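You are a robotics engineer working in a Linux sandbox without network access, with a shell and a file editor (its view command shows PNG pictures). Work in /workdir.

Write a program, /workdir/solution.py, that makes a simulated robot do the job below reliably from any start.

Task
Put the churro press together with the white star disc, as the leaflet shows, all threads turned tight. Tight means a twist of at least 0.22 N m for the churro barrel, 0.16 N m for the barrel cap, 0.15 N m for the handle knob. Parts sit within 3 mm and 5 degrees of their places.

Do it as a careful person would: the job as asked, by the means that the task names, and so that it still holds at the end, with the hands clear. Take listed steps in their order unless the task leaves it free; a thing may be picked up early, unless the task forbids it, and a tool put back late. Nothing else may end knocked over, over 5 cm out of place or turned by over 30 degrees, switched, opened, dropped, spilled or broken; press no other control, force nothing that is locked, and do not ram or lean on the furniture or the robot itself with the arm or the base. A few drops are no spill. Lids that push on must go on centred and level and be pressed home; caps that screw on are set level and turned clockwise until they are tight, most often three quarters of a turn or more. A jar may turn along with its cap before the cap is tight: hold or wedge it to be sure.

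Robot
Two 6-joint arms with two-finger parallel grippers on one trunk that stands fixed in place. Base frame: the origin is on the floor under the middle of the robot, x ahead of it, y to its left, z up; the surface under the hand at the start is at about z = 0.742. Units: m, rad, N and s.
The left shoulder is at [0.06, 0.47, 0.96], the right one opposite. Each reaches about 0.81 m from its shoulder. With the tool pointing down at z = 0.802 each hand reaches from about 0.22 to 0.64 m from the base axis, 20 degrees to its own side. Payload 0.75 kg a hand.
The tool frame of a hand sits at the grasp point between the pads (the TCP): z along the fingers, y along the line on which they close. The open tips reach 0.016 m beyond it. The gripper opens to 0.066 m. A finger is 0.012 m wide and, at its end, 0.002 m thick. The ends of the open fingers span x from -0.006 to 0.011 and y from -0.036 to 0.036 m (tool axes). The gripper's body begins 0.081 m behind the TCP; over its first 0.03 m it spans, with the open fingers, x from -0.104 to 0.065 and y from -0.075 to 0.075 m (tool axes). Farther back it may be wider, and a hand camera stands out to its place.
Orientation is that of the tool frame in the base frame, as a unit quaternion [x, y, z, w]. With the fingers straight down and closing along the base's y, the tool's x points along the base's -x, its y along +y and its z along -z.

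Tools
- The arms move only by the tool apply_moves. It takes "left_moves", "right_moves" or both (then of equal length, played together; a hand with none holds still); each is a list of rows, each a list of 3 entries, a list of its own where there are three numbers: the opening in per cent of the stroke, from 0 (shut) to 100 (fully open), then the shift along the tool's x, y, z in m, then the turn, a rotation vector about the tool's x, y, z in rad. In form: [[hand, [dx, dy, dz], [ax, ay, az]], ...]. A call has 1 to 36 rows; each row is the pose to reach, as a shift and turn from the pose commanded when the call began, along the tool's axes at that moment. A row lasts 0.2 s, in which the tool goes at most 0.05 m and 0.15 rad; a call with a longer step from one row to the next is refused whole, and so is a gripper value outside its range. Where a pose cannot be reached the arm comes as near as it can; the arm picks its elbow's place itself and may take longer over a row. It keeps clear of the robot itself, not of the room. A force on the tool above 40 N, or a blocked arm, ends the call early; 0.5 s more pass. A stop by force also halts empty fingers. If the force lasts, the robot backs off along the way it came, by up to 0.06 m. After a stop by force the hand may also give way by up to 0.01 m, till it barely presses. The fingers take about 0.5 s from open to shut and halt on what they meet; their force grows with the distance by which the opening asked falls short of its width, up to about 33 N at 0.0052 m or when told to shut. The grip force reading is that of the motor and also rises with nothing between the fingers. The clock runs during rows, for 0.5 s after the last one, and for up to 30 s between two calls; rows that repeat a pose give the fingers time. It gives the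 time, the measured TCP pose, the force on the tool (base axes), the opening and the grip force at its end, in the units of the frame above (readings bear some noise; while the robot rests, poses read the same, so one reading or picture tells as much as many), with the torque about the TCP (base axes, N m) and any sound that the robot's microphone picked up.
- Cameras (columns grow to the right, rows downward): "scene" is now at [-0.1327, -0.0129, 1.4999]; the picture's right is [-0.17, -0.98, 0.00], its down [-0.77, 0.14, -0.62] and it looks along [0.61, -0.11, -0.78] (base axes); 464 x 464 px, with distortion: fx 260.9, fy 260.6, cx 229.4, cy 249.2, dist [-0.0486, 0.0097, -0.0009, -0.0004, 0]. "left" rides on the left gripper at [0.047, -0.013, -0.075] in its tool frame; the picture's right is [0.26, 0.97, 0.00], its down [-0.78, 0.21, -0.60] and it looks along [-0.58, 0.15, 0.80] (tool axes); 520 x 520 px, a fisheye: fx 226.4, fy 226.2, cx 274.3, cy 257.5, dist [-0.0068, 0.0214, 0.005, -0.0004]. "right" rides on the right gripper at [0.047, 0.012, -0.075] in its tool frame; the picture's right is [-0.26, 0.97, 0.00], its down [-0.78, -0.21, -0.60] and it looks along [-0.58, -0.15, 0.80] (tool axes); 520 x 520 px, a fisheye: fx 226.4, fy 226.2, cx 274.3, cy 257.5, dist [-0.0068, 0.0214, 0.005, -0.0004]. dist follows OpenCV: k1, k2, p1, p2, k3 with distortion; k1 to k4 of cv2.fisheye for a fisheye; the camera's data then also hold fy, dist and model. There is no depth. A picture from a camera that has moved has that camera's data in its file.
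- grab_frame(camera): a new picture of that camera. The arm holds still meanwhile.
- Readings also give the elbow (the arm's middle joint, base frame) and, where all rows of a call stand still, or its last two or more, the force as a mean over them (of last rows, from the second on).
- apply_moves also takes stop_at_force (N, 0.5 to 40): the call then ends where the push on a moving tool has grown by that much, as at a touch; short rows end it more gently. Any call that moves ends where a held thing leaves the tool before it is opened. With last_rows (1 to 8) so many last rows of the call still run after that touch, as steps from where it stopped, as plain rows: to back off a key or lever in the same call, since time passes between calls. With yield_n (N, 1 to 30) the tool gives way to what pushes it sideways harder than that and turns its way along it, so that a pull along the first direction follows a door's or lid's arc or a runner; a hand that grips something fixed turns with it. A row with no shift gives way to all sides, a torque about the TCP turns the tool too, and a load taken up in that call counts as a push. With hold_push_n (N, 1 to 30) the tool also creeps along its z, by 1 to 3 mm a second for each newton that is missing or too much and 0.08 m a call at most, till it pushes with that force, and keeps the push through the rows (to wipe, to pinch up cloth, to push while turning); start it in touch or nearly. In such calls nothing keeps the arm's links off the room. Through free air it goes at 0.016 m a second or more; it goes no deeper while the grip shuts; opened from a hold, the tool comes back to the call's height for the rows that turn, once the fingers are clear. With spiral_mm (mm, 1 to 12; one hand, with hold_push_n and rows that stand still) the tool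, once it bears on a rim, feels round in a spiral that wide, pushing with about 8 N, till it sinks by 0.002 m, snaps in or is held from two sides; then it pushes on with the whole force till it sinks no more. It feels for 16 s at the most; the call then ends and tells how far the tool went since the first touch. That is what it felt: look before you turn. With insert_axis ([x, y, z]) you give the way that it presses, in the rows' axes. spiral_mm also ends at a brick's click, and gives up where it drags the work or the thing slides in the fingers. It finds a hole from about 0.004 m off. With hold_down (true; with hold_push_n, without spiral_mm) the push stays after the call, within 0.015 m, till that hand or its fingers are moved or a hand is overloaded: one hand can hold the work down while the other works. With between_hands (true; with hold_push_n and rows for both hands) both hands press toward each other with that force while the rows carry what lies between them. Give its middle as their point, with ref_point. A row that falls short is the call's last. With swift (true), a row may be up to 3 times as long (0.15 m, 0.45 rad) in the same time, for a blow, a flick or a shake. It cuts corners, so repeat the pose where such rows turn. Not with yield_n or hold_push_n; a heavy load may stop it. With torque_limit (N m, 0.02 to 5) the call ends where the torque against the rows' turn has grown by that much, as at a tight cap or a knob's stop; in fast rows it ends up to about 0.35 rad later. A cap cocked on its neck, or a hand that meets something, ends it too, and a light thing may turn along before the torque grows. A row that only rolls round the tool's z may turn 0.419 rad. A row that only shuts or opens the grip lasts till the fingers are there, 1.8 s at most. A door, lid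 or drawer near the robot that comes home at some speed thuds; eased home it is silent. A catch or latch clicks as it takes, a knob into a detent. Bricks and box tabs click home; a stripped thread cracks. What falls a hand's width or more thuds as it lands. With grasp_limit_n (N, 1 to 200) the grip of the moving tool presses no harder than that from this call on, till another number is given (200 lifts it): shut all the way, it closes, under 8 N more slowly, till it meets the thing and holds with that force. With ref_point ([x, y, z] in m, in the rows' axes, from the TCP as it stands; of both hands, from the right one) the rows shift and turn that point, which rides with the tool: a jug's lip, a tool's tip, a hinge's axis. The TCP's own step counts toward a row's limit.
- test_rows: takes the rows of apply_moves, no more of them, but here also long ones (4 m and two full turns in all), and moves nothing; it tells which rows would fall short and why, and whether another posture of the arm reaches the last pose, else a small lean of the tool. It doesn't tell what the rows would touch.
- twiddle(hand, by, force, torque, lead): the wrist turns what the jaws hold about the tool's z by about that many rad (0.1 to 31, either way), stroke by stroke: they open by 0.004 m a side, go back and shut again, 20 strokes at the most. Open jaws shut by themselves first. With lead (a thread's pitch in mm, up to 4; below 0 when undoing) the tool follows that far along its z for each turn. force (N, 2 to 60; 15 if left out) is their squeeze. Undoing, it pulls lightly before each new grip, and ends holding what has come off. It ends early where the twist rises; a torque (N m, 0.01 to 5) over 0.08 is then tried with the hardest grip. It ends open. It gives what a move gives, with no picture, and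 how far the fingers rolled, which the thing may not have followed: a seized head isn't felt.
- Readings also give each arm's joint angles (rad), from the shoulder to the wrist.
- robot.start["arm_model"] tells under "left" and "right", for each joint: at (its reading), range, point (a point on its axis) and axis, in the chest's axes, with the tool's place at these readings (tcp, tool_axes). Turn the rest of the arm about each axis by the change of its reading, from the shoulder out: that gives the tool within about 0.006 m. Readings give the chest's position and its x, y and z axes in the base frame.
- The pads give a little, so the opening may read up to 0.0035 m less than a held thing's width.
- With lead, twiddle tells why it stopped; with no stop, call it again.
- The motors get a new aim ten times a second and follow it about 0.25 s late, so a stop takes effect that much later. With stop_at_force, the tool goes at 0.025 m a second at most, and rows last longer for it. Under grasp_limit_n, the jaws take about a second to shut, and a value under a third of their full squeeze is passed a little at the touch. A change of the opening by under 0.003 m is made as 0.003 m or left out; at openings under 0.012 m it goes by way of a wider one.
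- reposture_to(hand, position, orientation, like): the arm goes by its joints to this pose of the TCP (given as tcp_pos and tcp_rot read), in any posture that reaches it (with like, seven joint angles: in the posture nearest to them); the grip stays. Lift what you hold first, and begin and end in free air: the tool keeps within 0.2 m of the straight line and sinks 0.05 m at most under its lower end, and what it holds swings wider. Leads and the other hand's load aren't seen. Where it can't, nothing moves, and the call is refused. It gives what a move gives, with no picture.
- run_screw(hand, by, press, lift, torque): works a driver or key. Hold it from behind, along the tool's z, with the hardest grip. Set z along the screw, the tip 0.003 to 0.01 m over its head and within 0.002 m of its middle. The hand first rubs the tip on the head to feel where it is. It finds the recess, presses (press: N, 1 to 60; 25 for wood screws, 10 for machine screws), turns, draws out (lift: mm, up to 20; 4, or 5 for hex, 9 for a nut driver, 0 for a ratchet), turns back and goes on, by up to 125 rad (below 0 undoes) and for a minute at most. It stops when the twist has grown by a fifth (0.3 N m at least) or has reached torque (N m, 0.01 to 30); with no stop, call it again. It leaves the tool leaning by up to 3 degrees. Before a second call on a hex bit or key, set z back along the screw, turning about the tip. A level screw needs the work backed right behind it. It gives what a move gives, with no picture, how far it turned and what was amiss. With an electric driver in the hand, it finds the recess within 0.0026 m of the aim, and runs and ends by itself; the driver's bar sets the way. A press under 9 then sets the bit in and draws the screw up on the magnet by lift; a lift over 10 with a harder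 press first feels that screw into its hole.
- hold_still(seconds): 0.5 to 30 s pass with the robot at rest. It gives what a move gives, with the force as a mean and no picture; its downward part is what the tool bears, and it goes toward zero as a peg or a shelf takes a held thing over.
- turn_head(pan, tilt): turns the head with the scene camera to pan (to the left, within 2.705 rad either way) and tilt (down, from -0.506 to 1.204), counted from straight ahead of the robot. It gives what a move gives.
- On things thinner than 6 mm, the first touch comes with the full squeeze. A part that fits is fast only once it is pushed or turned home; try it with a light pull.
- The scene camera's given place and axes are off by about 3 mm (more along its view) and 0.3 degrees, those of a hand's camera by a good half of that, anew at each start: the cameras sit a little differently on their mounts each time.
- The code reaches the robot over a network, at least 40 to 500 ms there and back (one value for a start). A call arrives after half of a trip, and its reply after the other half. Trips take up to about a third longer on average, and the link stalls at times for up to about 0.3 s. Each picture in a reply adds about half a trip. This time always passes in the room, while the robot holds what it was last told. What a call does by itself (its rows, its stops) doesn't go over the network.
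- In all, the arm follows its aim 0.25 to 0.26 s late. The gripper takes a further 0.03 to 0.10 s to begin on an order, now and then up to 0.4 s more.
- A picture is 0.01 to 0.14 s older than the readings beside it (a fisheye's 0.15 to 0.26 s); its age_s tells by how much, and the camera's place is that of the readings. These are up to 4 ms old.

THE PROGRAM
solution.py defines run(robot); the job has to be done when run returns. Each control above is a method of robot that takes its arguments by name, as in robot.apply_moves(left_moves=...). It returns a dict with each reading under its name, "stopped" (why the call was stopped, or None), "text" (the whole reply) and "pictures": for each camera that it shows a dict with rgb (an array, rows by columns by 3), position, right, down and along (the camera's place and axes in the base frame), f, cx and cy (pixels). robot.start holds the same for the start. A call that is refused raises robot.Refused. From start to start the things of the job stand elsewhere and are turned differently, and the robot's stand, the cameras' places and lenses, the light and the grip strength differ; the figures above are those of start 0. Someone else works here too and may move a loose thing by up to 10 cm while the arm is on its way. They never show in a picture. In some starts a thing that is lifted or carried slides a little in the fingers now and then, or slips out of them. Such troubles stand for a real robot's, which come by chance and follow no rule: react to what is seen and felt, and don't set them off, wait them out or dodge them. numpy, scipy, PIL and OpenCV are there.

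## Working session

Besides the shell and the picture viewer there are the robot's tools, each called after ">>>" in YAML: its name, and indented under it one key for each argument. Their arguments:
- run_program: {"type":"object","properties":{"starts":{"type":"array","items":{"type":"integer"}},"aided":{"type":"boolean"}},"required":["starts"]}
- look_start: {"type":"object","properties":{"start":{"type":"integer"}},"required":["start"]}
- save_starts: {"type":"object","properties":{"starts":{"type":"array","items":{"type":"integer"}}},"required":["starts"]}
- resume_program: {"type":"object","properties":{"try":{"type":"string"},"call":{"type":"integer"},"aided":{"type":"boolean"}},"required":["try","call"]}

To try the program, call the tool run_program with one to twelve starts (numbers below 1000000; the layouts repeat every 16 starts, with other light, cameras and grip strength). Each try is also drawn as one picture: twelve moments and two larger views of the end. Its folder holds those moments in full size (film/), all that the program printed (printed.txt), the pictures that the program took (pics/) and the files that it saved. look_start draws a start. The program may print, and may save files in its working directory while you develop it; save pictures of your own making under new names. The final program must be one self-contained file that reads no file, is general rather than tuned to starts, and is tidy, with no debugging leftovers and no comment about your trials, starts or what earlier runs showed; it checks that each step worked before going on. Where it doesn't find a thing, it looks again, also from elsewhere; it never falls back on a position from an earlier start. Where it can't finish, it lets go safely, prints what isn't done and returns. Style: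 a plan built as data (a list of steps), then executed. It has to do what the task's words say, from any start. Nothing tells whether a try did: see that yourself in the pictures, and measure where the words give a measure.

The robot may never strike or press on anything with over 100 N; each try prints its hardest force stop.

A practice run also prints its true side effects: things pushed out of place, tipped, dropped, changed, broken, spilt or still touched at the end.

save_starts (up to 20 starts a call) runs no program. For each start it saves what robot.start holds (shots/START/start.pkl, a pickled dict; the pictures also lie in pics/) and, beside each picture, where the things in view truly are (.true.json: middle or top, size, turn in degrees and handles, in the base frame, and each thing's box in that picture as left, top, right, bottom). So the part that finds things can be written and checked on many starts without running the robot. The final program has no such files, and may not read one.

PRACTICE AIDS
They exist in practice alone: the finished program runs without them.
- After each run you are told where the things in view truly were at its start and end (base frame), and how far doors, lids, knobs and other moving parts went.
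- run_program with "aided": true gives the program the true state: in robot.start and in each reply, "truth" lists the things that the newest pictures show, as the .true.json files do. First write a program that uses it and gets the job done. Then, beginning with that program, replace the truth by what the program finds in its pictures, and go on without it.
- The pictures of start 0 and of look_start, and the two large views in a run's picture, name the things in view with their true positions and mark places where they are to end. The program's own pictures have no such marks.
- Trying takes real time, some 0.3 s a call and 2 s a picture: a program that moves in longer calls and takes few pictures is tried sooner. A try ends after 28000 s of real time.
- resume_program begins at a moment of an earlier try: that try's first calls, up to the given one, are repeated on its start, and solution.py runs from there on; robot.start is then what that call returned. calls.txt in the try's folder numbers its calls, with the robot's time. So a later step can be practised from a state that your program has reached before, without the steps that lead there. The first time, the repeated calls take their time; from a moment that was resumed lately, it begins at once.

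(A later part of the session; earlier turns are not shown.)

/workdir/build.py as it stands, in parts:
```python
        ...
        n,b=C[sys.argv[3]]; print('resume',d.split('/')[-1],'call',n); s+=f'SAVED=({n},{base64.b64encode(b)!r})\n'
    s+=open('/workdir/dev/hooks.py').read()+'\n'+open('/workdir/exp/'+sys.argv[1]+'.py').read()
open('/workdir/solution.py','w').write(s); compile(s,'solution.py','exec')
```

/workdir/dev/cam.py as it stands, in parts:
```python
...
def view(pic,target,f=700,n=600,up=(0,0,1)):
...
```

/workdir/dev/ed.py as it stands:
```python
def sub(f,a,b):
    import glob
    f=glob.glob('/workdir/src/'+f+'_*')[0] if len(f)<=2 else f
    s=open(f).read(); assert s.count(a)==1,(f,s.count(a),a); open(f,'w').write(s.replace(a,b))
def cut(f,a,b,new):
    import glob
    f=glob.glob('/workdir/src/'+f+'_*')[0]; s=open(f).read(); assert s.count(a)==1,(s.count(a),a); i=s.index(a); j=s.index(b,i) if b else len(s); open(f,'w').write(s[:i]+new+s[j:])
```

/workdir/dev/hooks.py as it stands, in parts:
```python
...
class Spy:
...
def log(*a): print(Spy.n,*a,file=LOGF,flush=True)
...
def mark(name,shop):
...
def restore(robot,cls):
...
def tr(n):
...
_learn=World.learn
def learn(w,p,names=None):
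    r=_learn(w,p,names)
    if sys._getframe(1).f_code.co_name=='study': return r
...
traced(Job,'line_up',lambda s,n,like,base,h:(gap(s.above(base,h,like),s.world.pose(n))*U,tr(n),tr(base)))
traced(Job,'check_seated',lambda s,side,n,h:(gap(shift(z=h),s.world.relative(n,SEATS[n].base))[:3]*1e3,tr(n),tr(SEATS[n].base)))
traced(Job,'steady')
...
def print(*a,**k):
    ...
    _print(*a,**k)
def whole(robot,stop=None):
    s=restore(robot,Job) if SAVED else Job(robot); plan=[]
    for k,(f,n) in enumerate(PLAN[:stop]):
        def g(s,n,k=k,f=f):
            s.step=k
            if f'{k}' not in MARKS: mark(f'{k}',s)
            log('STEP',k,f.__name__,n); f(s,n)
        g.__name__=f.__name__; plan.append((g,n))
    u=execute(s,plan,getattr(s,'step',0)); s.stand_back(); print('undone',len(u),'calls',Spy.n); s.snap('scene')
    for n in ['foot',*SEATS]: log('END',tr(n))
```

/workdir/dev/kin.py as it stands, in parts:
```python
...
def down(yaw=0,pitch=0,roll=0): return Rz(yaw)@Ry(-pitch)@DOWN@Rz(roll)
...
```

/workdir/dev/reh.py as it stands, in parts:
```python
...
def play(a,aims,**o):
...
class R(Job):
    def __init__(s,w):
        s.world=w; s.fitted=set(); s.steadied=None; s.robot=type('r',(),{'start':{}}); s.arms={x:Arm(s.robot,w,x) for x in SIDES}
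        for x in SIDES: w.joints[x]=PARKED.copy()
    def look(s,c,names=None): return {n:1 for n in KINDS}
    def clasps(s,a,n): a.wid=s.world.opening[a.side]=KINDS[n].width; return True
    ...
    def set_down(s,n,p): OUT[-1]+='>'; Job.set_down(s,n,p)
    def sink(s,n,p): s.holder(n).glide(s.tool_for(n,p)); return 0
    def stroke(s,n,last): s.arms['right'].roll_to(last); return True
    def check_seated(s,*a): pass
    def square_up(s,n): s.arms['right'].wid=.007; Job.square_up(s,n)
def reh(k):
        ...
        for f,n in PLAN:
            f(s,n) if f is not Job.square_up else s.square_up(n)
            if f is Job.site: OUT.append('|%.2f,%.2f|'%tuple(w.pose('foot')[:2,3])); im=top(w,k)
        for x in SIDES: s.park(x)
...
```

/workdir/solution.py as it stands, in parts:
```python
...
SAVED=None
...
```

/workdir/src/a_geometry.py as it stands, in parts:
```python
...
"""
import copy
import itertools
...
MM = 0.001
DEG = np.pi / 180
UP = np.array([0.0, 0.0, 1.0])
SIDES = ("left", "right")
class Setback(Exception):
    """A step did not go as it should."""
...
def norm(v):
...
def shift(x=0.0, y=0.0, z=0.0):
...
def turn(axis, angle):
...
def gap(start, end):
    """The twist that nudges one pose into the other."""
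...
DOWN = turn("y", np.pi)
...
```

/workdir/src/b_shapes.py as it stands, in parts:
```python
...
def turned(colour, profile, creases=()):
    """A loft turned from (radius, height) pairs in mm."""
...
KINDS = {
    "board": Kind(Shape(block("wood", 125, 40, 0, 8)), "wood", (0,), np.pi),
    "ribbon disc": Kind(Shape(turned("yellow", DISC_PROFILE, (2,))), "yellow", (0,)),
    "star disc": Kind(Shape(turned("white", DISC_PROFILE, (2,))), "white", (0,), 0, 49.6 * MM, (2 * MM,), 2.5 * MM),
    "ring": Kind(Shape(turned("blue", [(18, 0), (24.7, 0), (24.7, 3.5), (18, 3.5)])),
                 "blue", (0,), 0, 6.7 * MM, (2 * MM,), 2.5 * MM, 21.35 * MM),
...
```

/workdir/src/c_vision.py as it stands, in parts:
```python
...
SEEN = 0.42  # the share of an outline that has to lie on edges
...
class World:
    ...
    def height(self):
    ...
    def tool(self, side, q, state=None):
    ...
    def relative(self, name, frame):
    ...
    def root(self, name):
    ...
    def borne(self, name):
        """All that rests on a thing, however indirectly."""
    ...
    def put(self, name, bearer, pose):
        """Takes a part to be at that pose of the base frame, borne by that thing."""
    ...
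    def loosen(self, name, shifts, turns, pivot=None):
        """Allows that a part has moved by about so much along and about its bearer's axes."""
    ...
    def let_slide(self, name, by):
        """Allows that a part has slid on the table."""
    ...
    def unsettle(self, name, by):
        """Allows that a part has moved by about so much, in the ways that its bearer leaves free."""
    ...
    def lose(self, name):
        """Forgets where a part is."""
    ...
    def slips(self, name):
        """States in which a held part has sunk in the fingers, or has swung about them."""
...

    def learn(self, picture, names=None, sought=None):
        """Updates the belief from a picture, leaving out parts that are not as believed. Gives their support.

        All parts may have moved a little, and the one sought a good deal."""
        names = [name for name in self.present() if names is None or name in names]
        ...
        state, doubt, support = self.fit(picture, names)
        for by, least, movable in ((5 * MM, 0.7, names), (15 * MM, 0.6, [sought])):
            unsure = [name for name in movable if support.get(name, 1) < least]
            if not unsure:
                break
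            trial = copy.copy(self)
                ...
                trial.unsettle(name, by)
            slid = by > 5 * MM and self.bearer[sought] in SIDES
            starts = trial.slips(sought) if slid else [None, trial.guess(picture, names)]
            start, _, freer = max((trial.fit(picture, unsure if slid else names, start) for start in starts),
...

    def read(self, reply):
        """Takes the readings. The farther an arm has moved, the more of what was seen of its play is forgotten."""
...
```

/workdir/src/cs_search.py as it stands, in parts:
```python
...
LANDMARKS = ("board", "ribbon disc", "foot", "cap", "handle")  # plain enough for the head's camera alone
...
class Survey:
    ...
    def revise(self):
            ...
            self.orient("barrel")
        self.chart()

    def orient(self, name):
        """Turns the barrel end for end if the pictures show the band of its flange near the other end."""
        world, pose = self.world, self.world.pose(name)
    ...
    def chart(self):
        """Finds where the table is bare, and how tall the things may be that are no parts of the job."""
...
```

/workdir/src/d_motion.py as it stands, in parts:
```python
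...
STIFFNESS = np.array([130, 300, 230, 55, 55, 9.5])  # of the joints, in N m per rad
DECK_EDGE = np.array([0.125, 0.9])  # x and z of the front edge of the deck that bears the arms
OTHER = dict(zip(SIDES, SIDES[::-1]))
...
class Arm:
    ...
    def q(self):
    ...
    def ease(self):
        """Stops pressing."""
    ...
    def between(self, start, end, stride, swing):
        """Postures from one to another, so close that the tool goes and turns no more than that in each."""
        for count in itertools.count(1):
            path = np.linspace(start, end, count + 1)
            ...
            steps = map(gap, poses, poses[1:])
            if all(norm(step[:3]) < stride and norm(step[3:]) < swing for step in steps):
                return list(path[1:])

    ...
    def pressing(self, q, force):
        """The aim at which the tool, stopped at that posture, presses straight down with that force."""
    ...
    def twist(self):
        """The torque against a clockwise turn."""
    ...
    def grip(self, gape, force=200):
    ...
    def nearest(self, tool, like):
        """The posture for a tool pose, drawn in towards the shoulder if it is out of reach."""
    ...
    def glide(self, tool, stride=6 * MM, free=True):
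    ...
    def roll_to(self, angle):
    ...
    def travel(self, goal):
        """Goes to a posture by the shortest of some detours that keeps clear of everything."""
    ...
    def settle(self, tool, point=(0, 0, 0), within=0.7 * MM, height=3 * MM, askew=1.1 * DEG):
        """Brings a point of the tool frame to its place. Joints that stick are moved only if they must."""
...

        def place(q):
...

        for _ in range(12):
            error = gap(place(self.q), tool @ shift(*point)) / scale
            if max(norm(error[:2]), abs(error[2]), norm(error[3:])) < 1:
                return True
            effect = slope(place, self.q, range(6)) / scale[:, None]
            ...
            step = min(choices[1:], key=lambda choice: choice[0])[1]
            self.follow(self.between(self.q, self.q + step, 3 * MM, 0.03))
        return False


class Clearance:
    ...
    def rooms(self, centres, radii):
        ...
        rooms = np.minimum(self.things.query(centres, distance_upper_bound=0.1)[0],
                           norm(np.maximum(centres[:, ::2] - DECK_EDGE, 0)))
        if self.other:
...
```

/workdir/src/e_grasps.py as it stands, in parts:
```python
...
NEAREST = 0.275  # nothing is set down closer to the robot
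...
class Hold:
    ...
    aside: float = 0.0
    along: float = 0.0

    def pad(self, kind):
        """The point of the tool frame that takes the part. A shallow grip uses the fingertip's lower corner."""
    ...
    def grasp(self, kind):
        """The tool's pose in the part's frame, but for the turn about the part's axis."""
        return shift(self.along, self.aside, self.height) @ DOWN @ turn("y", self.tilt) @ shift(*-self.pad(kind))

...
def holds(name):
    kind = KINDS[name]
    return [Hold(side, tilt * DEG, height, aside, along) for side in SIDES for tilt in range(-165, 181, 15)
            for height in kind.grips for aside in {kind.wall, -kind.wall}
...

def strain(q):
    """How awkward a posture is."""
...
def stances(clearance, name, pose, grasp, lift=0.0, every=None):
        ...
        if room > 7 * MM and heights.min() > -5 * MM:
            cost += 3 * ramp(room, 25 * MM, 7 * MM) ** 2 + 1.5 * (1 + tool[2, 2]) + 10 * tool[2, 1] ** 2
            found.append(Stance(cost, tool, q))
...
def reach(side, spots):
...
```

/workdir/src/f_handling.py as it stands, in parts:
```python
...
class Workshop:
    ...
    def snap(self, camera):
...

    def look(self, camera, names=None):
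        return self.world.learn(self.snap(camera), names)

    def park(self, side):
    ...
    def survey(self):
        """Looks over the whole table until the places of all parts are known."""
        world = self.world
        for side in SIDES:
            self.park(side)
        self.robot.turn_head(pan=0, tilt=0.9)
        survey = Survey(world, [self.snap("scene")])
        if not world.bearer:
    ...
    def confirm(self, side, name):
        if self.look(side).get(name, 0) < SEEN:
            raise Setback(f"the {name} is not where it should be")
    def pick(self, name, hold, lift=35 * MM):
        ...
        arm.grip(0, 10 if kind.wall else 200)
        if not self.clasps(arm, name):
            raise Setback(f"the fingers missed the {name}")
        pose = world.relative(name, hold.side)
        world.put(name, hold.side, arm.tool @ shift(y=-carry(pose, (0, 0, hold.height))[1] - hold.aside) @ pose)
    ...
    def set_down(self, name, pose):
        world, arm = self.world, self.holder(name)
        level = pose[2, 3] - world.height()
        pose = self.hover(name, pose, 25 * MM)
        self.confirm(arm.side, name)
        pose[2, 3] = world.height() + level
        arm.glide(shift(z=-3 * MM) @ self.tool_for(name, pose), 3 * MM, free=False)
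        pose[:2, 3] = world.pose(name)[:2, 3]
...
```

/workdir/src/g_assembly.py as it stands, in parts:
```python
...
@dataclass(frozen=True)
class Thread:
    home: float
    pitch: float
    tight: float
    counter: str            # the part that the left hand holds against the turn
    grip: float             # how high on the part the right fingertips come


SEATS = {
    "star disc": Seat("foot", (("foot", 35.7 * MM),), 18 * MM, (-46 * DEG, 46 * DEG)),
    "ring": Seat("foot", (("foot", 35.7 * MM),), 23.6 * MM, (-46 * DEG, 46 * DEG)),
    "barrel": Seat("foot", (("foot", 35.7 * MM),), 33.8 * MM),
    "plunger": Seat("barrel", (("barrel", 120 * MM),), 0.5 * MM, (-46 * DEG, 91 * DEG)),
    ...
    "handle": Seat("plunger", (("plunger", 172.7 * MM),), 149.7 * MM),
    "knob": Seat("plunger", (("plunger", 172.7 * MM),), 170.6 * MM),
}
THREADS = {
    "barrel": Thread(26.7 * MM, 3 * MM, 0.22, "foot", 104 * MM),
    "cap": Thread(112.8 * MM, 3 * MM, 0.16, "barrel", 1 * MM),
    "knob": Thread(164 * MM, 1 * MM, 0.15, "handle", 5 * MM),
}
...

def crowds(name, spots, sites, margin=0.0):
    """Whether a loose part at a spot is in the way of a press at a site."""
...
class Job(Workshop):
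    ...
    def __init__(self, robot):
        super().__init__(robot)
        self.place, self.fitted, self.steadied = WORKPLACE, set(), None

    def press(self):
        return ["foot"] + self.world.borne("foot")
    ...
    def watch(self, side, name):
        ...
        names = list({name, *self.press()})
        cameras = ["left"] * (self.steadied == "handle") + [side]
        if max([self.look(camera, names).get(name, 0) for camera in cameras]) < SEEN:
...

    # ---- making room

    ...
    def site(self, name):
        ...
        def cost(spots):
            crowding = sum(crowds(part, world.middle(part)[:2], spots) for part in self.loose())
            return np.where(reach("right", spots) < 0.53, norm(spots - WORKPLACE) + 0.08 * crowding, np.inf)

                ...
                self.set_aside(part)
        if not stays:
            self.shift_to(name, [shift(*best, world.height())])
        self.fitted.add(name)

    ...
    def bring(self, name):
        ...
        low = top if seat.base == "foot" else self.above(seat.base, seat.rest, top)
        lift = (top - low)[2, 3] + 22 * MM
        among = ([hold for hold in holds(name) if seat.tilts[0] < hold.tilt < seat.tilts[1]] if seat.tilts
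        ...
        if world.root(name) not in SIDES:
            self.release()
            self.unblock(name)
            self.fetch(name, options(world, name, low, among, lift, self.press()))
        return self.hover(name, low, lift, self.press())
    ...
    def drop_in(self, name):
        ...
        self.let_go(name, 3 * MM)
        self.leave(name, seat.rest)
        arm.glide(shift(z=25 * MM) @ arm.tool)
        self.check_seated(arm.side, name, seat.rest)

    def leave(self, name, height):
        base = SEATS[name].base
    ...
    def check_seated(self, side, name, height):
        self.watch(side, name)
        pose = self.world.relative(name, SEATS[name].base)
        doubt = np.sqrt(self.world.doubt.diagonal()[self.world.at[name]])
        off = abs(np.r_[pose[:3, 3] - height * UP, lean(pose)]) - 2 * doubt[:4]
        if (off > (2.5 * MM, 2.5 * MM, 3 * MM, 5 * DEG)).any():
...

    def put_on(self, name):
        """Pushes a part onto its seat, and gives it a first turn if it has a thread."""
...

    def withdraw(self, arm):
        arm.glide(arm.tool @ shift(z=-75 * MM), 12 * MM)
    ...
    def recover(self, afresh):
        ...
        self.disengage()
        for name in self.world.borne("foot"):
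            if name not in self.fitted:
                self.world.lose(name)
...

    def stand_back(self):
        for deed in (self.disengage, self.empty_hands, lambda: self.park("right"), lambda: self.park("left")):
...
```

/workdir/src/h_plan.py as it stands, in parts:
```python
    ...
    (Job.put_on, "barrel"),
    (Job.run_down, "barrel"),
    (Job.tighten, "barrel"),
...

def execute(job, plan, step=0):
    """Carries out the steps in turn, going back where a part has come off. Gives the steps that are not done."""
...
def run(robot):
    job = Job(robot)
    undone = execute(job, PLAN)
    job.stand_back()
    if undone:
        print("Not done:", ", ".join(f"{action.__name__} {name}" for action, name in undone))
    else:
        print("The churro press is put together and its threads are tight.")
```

```bash
cd /workdir/dev; cat > /tmp/e.py <<'E'
from ed import *
sub('c','names=None, sought=None','names=None, sought=()')
sub('c','and the one sought a good deal','and those sought a good deal')
sub('c','''in ((5 * MM, 0.7, names), (15 * MM, 0.6, [sought])):''','''in [(5 * MM, 0.7, names)] + [(15 * MM, 0.6, [name]) for name in sought]:''')
sub('c','''            if not unsure:
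                break''','''            if not unsure:
                continue''')
sub('c','self.bearer[sought] in SIDES','self.bearer[unsure[0]] in SIDES')
sub('c','trial.slips(sought)','trial.slips(unsure[0])')
sub('d','''DECK_EDGE = np.array([0.125, 0.9])  # x and z of the front edge of the deck that bears the arms''','''DECK_EDGES = np.array([(0.163, 0.875), (0.135, 0.945)])  # x and z to which the robot keeps its arms off its own body''')
sub('d','norm(np.maximum(centres[:, ::2] - DECK_EDGE, 0)))','norm(np.maximum(centres[:, None, ::2] - DECK_EDGES, 0)).min(1))')
sub('d','''            if all(norm(step[:3]) < stride and norm(step[3:]) < swing for step in steps):''','''            if all(norm(step[:3]) < stride and norm(step[3:]) < (0.35 if rolls else swing) for step in steps):''')
sub('d','''        for count in itertools.count(1):''','''        rolls = np.array_equal(start[:5], end[:5])
        for count in itertools.count(1):''')
sub('d','''        for _ in range(12):
            error =''','''        stuck = 0
        for _ in range(12):
            before, error = self.q,''')
sub('d','''norm(error[3:])) < 1:
                return True''','''norm(error[3:])) < 1 or stuck == 3:
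                return''')
sub('d','''3 * MM, 0.03))
        return False''','''3 * MM, 0.03))
            stuck = stuck + 1 if abs(self.q - before).max() < 0.0015 else 0''')
sub('e','''    along: float = 0.0
''','''    along: float = 0.0
    cant: float = 0.0
''')
sub('e','''        return shift(self.along, self.aside, self.height) @ DOWN @ turn("y", self.tilt) @ shift(*-self.pad(kind))''','''        attitude = DOWN @ turn("x", self.cant) @ turn("y", self.tilt)
        return shift(self.along, self.aside, self.height) @ attitude @ shift(*-self.pad(kind))''')
cut('e','    return [Hold(side, tilt * DEG, height, aside, along)','def strain','''    return [Hold(*choice) for choice in itertools.product(
        SIDES, [tilt * DEG for tilt in range(-165, 181, 15)], kind.grips, {kind.wall, -kind.wall},
        {0.0, kind.overhang, -kind.overhang}, (0.0, 0.4, -0.4) if kind.overhang else [0.0])]


''')
sub('e','10 * tool[2, 1] ** 2','(25 if kind.overhang else 10) * tool[2, 1] ** 2')
sub('f','''    def look(self, camera, names=None):
        return self.world.learn(self.snap(camera), names)''','''    def look(self, camera, names=None, sought=()):
        return self.world.learn(self.snap(camera), names, sought)''')
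sub('f','''        if self.look(side).get(name, 0) < SEEN:''','''        support = self.look(side, sought=[name])
        if max(support.get(part, 0) for part in (name, *self.world.borne(name))) < SEEN:''')
sub('f','''        level = pose[2, 3] - world.height()
        pose = self.hover(name, pose, 25 * MM)
        self.confirm(arm.side, name)
        pose[2, 3] = world.height() + level
''','''        level = -(KINDS[name].shape.points @ pose[2, :3]).min()
        pose = self.hover(name, shift(z=world.height() + level - pose[2, 3]) @ pose, 25 * MM)
        self.look(arm.side, sought=[name])
        pose[2, 3] = world.height() + level
''')
sub('cs','''        self.chart()

    def orient''','''        self.chart()
        world.doubt *= 2.5 if len(known) <= len(LANDMARKS) else 1  # each picture has been counted three times

    def orient''')
cut('g','class Thread:','SEATS =','''class Thread:
    turns: float
    pitch: float
    tight: float
    counter: str            # the part that the left hand holds against the turn
    grip: float             # how high on the part the right fingertips come


''')
sub('g','Thread(26.7 * MM,','Thread(2,'); sub('g','Thread(112.8 * MM,','Thread(2,'); sub('g','Thread(164 * MM,','Thread(6,')
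sub('g','33.8 * MM','33 * MM'); sub('g','170.6 * MM','170.2 * MM')
sub('g','''WORKPLACE, set(), None
''','''WORKPLACE, set(), None
        self.wound = {}  # how far each thread has been turned
''')
cut('g','''        cameras = ["left"] * ''','    # ---- making room','''        sought = [name, "foot"] if self.world.root(name) in SIDES else ["foot"]
        views = [self.look(camera, names, sought) for camera in ["left"] * (self.steadied == "handle") + [side]]
        support = {part: max(view.get(part, 0) for view in views) for part in set().union(*views)}
        if support.pop(name, 0) < SEEN:
            raise Setback(f"the {name} is not where it should be")
        if max(support.values(), default=1) < SEEN:
            raise Setback("the press is not where it should be")

    def glance(self):
        """Looks over the table with the head, and more closely if a part seems to have been moved."""
        support = self.look("scene")
        if min(support.get(name, 1) for name in ["foot"] + self.loose()) < 0.12:
            self.recover(False)

''')
sub('g','''        world = self.world

        def cost(spots):
            crowding''','''        world = self.world
        self.empty_hands()

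        def cost(spots):
            crowding''')
sub('g','''        if not stays:
            self.shift_to(name, [shift(*best, world.height())])
''','''        if not stays and "barrel" in self.fitted:
            self.park("right")
            self.steady("barrel")
            self.steadied = None
            world.put(name, "left", world.pose(name))
            self.arms["left"].glide(shift(z=25 * MM) @ world.pose("left"))
            self.set_down(name, shift(*best, world.height()))
        elif not stays:
            self.shift_to(name, [shift(*best, world.height())])
''')
sub('g','''np.where(reach("right", spots) < 0.53, norm''','''np.where(workable(spots), norm''')
sub('g','''def crowds(''','''def workable(spots, margin=0.0):
    """Whether the right hand can point straight down on a press at these spots."""
    return (reach("right", spots) < 0.53 + margin) & (spots[..., 0] > NEAREST - margin)


def crowds(''')
sub('g','''lift = (top - low)[2, 3] + 22 * MM''','''lift = (top - low)[2, 3] + 12 * MM + 2 * KINDS[name].bite''')
cut('g','    def put_on(','    def withdraw(','''    def shortfall(self, name):
        """Looks how far above its seat a held part is."""
        self.world.unsettle(name, 2 * MM)
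        self.watch(self.world.root(name), name)
        return self.world.relative(name, SEATS[name].base)[2, 3] - SEATS[name].rest

    def coax(self, name):
        """Pushes a held part that has stopped short: turning it to and fro if its hole is square, else harder."""
        arm, keyed = self.holder(name), KINDS[name].symmetry
        arm.play([arm.pressing(arm.q, 12 if keyed else 24)] * 3)
        start, level = arm.aim[5], arm.tool[2, 3]
        for angle in (0.15, -0.15, 0.8, -0.8, 0) if keyed else ():
            if arm.tool[2, 3] > level - 3 * MM or not angle:
                arm.play([np.r_[arm.aim[:5], roll] for roll in np.linspace(arm.aim[5], start + angle, 12)])

    def put_on(self, name):
        """Pushes a part onto its seat, and starts its thread if it has one."""
        if name in self.fitted:
            return
        world, seat, thread = self.world, SEATS[name], THREADS.get(name)
        like, arm = self.bring(name), self.holder(name)
        if thread:
            if thread.counter != "foot":
                self.steady(thread.counter)
            seated = arm.nearest(self.tool_for(name, self.above(seat.base, seat.rest, like)), arm.q)
            first, last = self.free_roll(arm.q, seated)
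            first = max(first, min(arm.q[5], last - FIRST_TURN))
            like = turn("z", arm.q[5] - first) @ like
            arm.roll_to(first)
        world.let_slide("foot", 2 * MM)
        self.watch(arm.side, name)
        for gate, following in zip(seat.gates, seat.gates[1:] + (None,)):
            self.line_up(name, like, gate[0], gate[1] + GAP)
            if following:
                arm.glide(shift(z=-40 * MM) @ arm.tool, 2 * MM, free=False)
                world.unsettle(gate[0], 3 * MM)
        before = np.inf
        while self.sink(name, self.above(seat.base, seat.rest, like)) > 3 * MM and (short := self.shortfall(name)) > 5 * MM:
            if short > before - 2 * MM or (name == "plunger" and short > 110 * MM):
                raise Setback(f"the {name} stopped {short / MM:.0f} mm short of its place")
            before = short
            self.coax(name)
        if thread:
            self.wound[name] = 0.0
            self.stroke(name, min(first + FIRST_TURN, last))
        arm.ease()
        self.let_go(name)
        self.leave(name)
        self.check_seated(arm.side, name)
        if not thread:
            self.withdraw(arm)

''')
cut('g','    def leave(','        pose = self.world.relative(name, SEATS','''    def level(self, name):
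        """How high a part should sit on its base by now."""
        pitch = THREADS[name].pitch if name in THREADS else 0
        return SEATS[name].rest - pitch * self.wound.get(name, 0) / (2 * np.pi)

    def leave(self, name, within=1.5 * MM):
        """Takes a part to sit in its place."""
        base = SEATS[name].base
        self.world.put(name, base, self.above(base, self.level(name), self.world.pose(name)))
        self.world.loosen(name, within * np.array([0.6, 0.6, 1]), within * np.array([17, 17, 35 * bool(KINDS[name].symmetry)]))

    def check_seated(self, side, name):
        self.watch(side, name)
''')
sub('g','pose[:3, 3] - height * UP','pose[:3, 3] - self.level(name) * UP')
sub('g','''        self.leave(name, seat.rest)
''','''        self.leave(name)
'''); sub('g','self.check_seated(arm.side, name, seat.rest)','self.check_seated(arm.side, name)')
cut('g','    def stroke(','    def square_up(','''    def unwound(self, name):
        """How far a thread is still to be turned."""
        return 2 * np.pi * THREADS[name].turns - self.wound[name]

    def stroke(self, name, last):
        """Turns the part in the right hand until the wrist is at that angle, feeling its twist towards the end.

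        Tells whether it is tight or, if the left hand does not hold against it, run down."""
        arm, thread, firm = self.arms["right"], THREADS[name], 0
        arm.play([arm.pressing(arm.q, 5 if self.steadied else 15)] * 2)
        while arm.aim[5] < last - 0.02:
            before, step = arm.q[5], 0.035 if arm.twist() > 0.14 else np.clip(self.unwound(name) - 0.7, 0.14, 1.5)
            arm.roll_to(min(arm.aim[5] + step, last))
            self.wound[name] += arm.q[5] - before
            log("twist", arm.twist(), round(self.unwound(name), 2), arm.opening, tr(name), tr(thread.counter))
            if not self.clasps(arm, name):
                return False
            firm = firm + 1 if arm.twist() > thread.tight + SPARE_TORQUE * bool(self.steadied) else 0
            if firm == 2 or (self.unwound(name) < -0.1 and not self.steadied):
                return True
        return False

    def screw(self, name):
        """Turns a part of the press, stroke by stroke, as far as it goes."""
        world, arm, thread = self.world, self.arms["right"], THREADS[name]
        gape = KINDS[name].width + 10 * MM
        arm.grip(gape)
        first, last = self.free_roll(self.astride(name, thread.grip, 0))
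        if norm((arm.tool - world.tool("right", self.astride(name, thread.grip, 0)))[:3, 3]) > 30 * MM:
            arm.travel(self.astride(name, thread.grip + 75 * MM, (first + last) / 2))
            self.watch("right", name)
        limit = min(self.unwound(name), 0) - 2 * np.pi
        while self.unwound(name) > limit:
            arm.glide(world.tool("right", self.astride(name, thread.grip, arm.q[5])))
            arm.roll_to(first)
            arm.settle(world.tool("right", self.astride(name, thread.grip, first)), within=MM, height=2 * MM)
            arm.grip(0)
            if not self.clasps(arm, name):
                raise Setback(f"the fingers missed the {name}")
            home = self.stroke(name, last)
            arm.ease()
            arm.grip(gape)
            world.placed[name][2, 3] -= thread.pitch * (arm.q[5] - first) / (2 * np.pi)
            world.loosen(name, (0, 0, 0.3 * MM * (arm.q[5] - first)), (0, 0, 0))
            world.let_slide("foot", 2 * MM)
            self.watch("right", name)
            log("depth", world.relative(name, SEATS[name].base)[:3, 3] * 1e3, round(self.level(name) * 1e3, 1), tr(name), tr(SEATS[name].base))
            if home:
                return self.withdraw(arm)
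            if self.steadied and not self.clasps(self.arms["left"], self.steadied):
                raise Setback(f"the left fingers have lost the {self.steadied}")
        raise Setback(f"the {name} does not draw tight")

    def tighten(self, name):
        self.steady(THREADS[name].counter)
        self.screw(name)
        self.release()
        self.wound[name] = 2 * np.pi * THREADS[name].turns
        self.check_seated("right", name)

''')
sub('h','Job.run_down','Job.screw')
sub('g','''                if not self.clasps(arm, name):
                    world.lose(name)
''','''                if name in self.wound:
                    self.leave(name)
                elif not self.clasps(arm, name):
                    world.lose(name)
''')
cut('g','''        for name in self.world.borne("foot"):
            if name not in self.fitted''','    def stand_back','''        self.fitted.update(self.wound)
        for name in self.world.borne("foot"):
            if name not in self.fitted:
                self.world.lose(name)
        self.survey()
        if norm(self.world.pose("foot")[:2, 3] - self.place) > 15 * MM:
            self.fitted.discard("foot")
        if afresh:
            self.empty_hands()

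''')
cut('h','def execute','def run','''def execute(job, plan):
    """Carries out the steps in turn; after a setback, also those again whose part has left its place."""
    setbacks, bearings = collections.Counter(), bool(job.done)
    while (step := next((step for step in plan if step not in job.done), None)) and setbacks[step] < ATTEMPTS:
        action, name = step
        try:
            if bearings:
                getattr(job, action)(name)
                job.done.add(step)
            else:
                job.recover(setbacks[step] > 1)
                job.done = {(action, name) for action, name in job.done if name in job.fitted}
                bearings = True
        except (Setback, job.robot.Refused) as trouble:
            print(f"{action} {name}: {trouble}")
            setbacks[step] += 1
            bearings = False


''')
cut('h','    undone = execute','    else:\n        print("The','''    execute(job, PLAN)
    job.stand_back()
    undone = [" ".join(step) for step in PLAN if step not in job.done]
    if undone:
        print("Not done:", ", ".join(undone))
''')
import re
s=open('/workdir/src/h_plan.py').read(); open('/workdir/src/h_plan.py','w').write(re.sub(r'\(Job\.(\w+),',r'("\1",',s))
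sub('a','import copy','import collections\nimport copy')
cut('g','    def glance(','    # ---- making room','''    def glance(self):
        """Looks over the table with the head, to see whether a part has been moved."""
        support = self.look("scene")
        for name in self.loose():
            if support.get(name, 1) < 0.1:
                raise Setback(f"the {name} seems to have been moved")

''')
sub('g','''            self.release()
            self.unblock(name)''','''            self.release()
            self.glance()
            self.unblock(name)''')
h=open('hooks.py').read(); h=h[:h.index('def whole')]
h=h.replace('def learn(w,p,names=None):','def learn(w,p,*a):').replace('_learn(w,p,names)','_learn(w,p,*a)').replace("lambda s,side,n,h:(gap(shift(z=h)","lambda s,side,n:(gap(shift(z=s.level(n))")
h+='''def whole(robot,stop=None):
    s=restore(robot,Job) if SAVED else Job(robot)
    for f in {f for f,n in PLAN}:
        def g(s,n,f=f,o=getattr(Job,f)):
            if sys._getframe(1).f_code.co_name=='execute':
                k=PLAN.index((f,n))
                if f'{k}' not in MARKS: mark(f'{k}',s)
                log('STEP',k,f,n,'t',CALLS[-1][3].get('t') if CALLS else 0,'real',round(time.time()-T0))
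            o(s,n)
        setattr(Job,f,g)
    execute(s,PLAN[:stop]); s.stand_back(); print('done',len(s.done),'calls',Spy.n); s.snap('scene')
    for n in ['foot',*SEATS]: log('END',tr(n))
T0=time.time()
'''
open('hooks.py','w').write(h)
s=open('reh.py').read().replace("names=None): return","*a,**k): return").replace("s.steadied=None;","s.steadied=None; s.wound={}; s.place=WORKPLACE;").replace("f(s,n) if f is not Job.square_up else s.square_up(n)","getattr(s,f)(n)").replace("f is Job.site","f=='site'").replace("f.__name__","f")
open('reh.py','w').write(s)
sub('g','''        self.wound = {}''','''        self.done = set()
        self.wound = {}''')
E
PYTHONPATH=. python /tmp/e.py; time python reh.py r2 r6 r17 r19 r22 w8 w28 w20; cd ..; python build.py all
```

```text
multiprocessing.pool.RemoteTraceback: 
"""
Traceback (most recent call last):
  File "/workdir/dev/reh.py", line 42, in reh
    getattr(s,f)(n)
    ~~~~~~~~~~~~^^^
  File "/workdir/src/g_assembly.py", line 281, in put_on
    first = max(first, min(arm.q[5], last - FIRST_TURN))
                                            ^^^^^^^^^^
NameError: name 'FIRST_TURN' is not defined
"""

The above exception was the direct cause of the following exception:

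Traceback (most recent call last):
  File "/workdir/dev/reh.py", line 49, in <module>
    sheet(Pool(2).map(reh,sys.argv[1:] or ['w'+f[:-4] for f in sorted(os.listdir('w'))],1),5)
          ~~~~~~~~~~~^^^^^^^^^^^^^^^^^^^^^^^^^^^^^^^^^^^^^^^^^^^^^^^^^^^^^^^^^^^^^^^^^^^^^
NameError: name 'FIRST_TURN' is not defined

real	1m3.063s
user	1m57.272s
sys	0m0.511s
```

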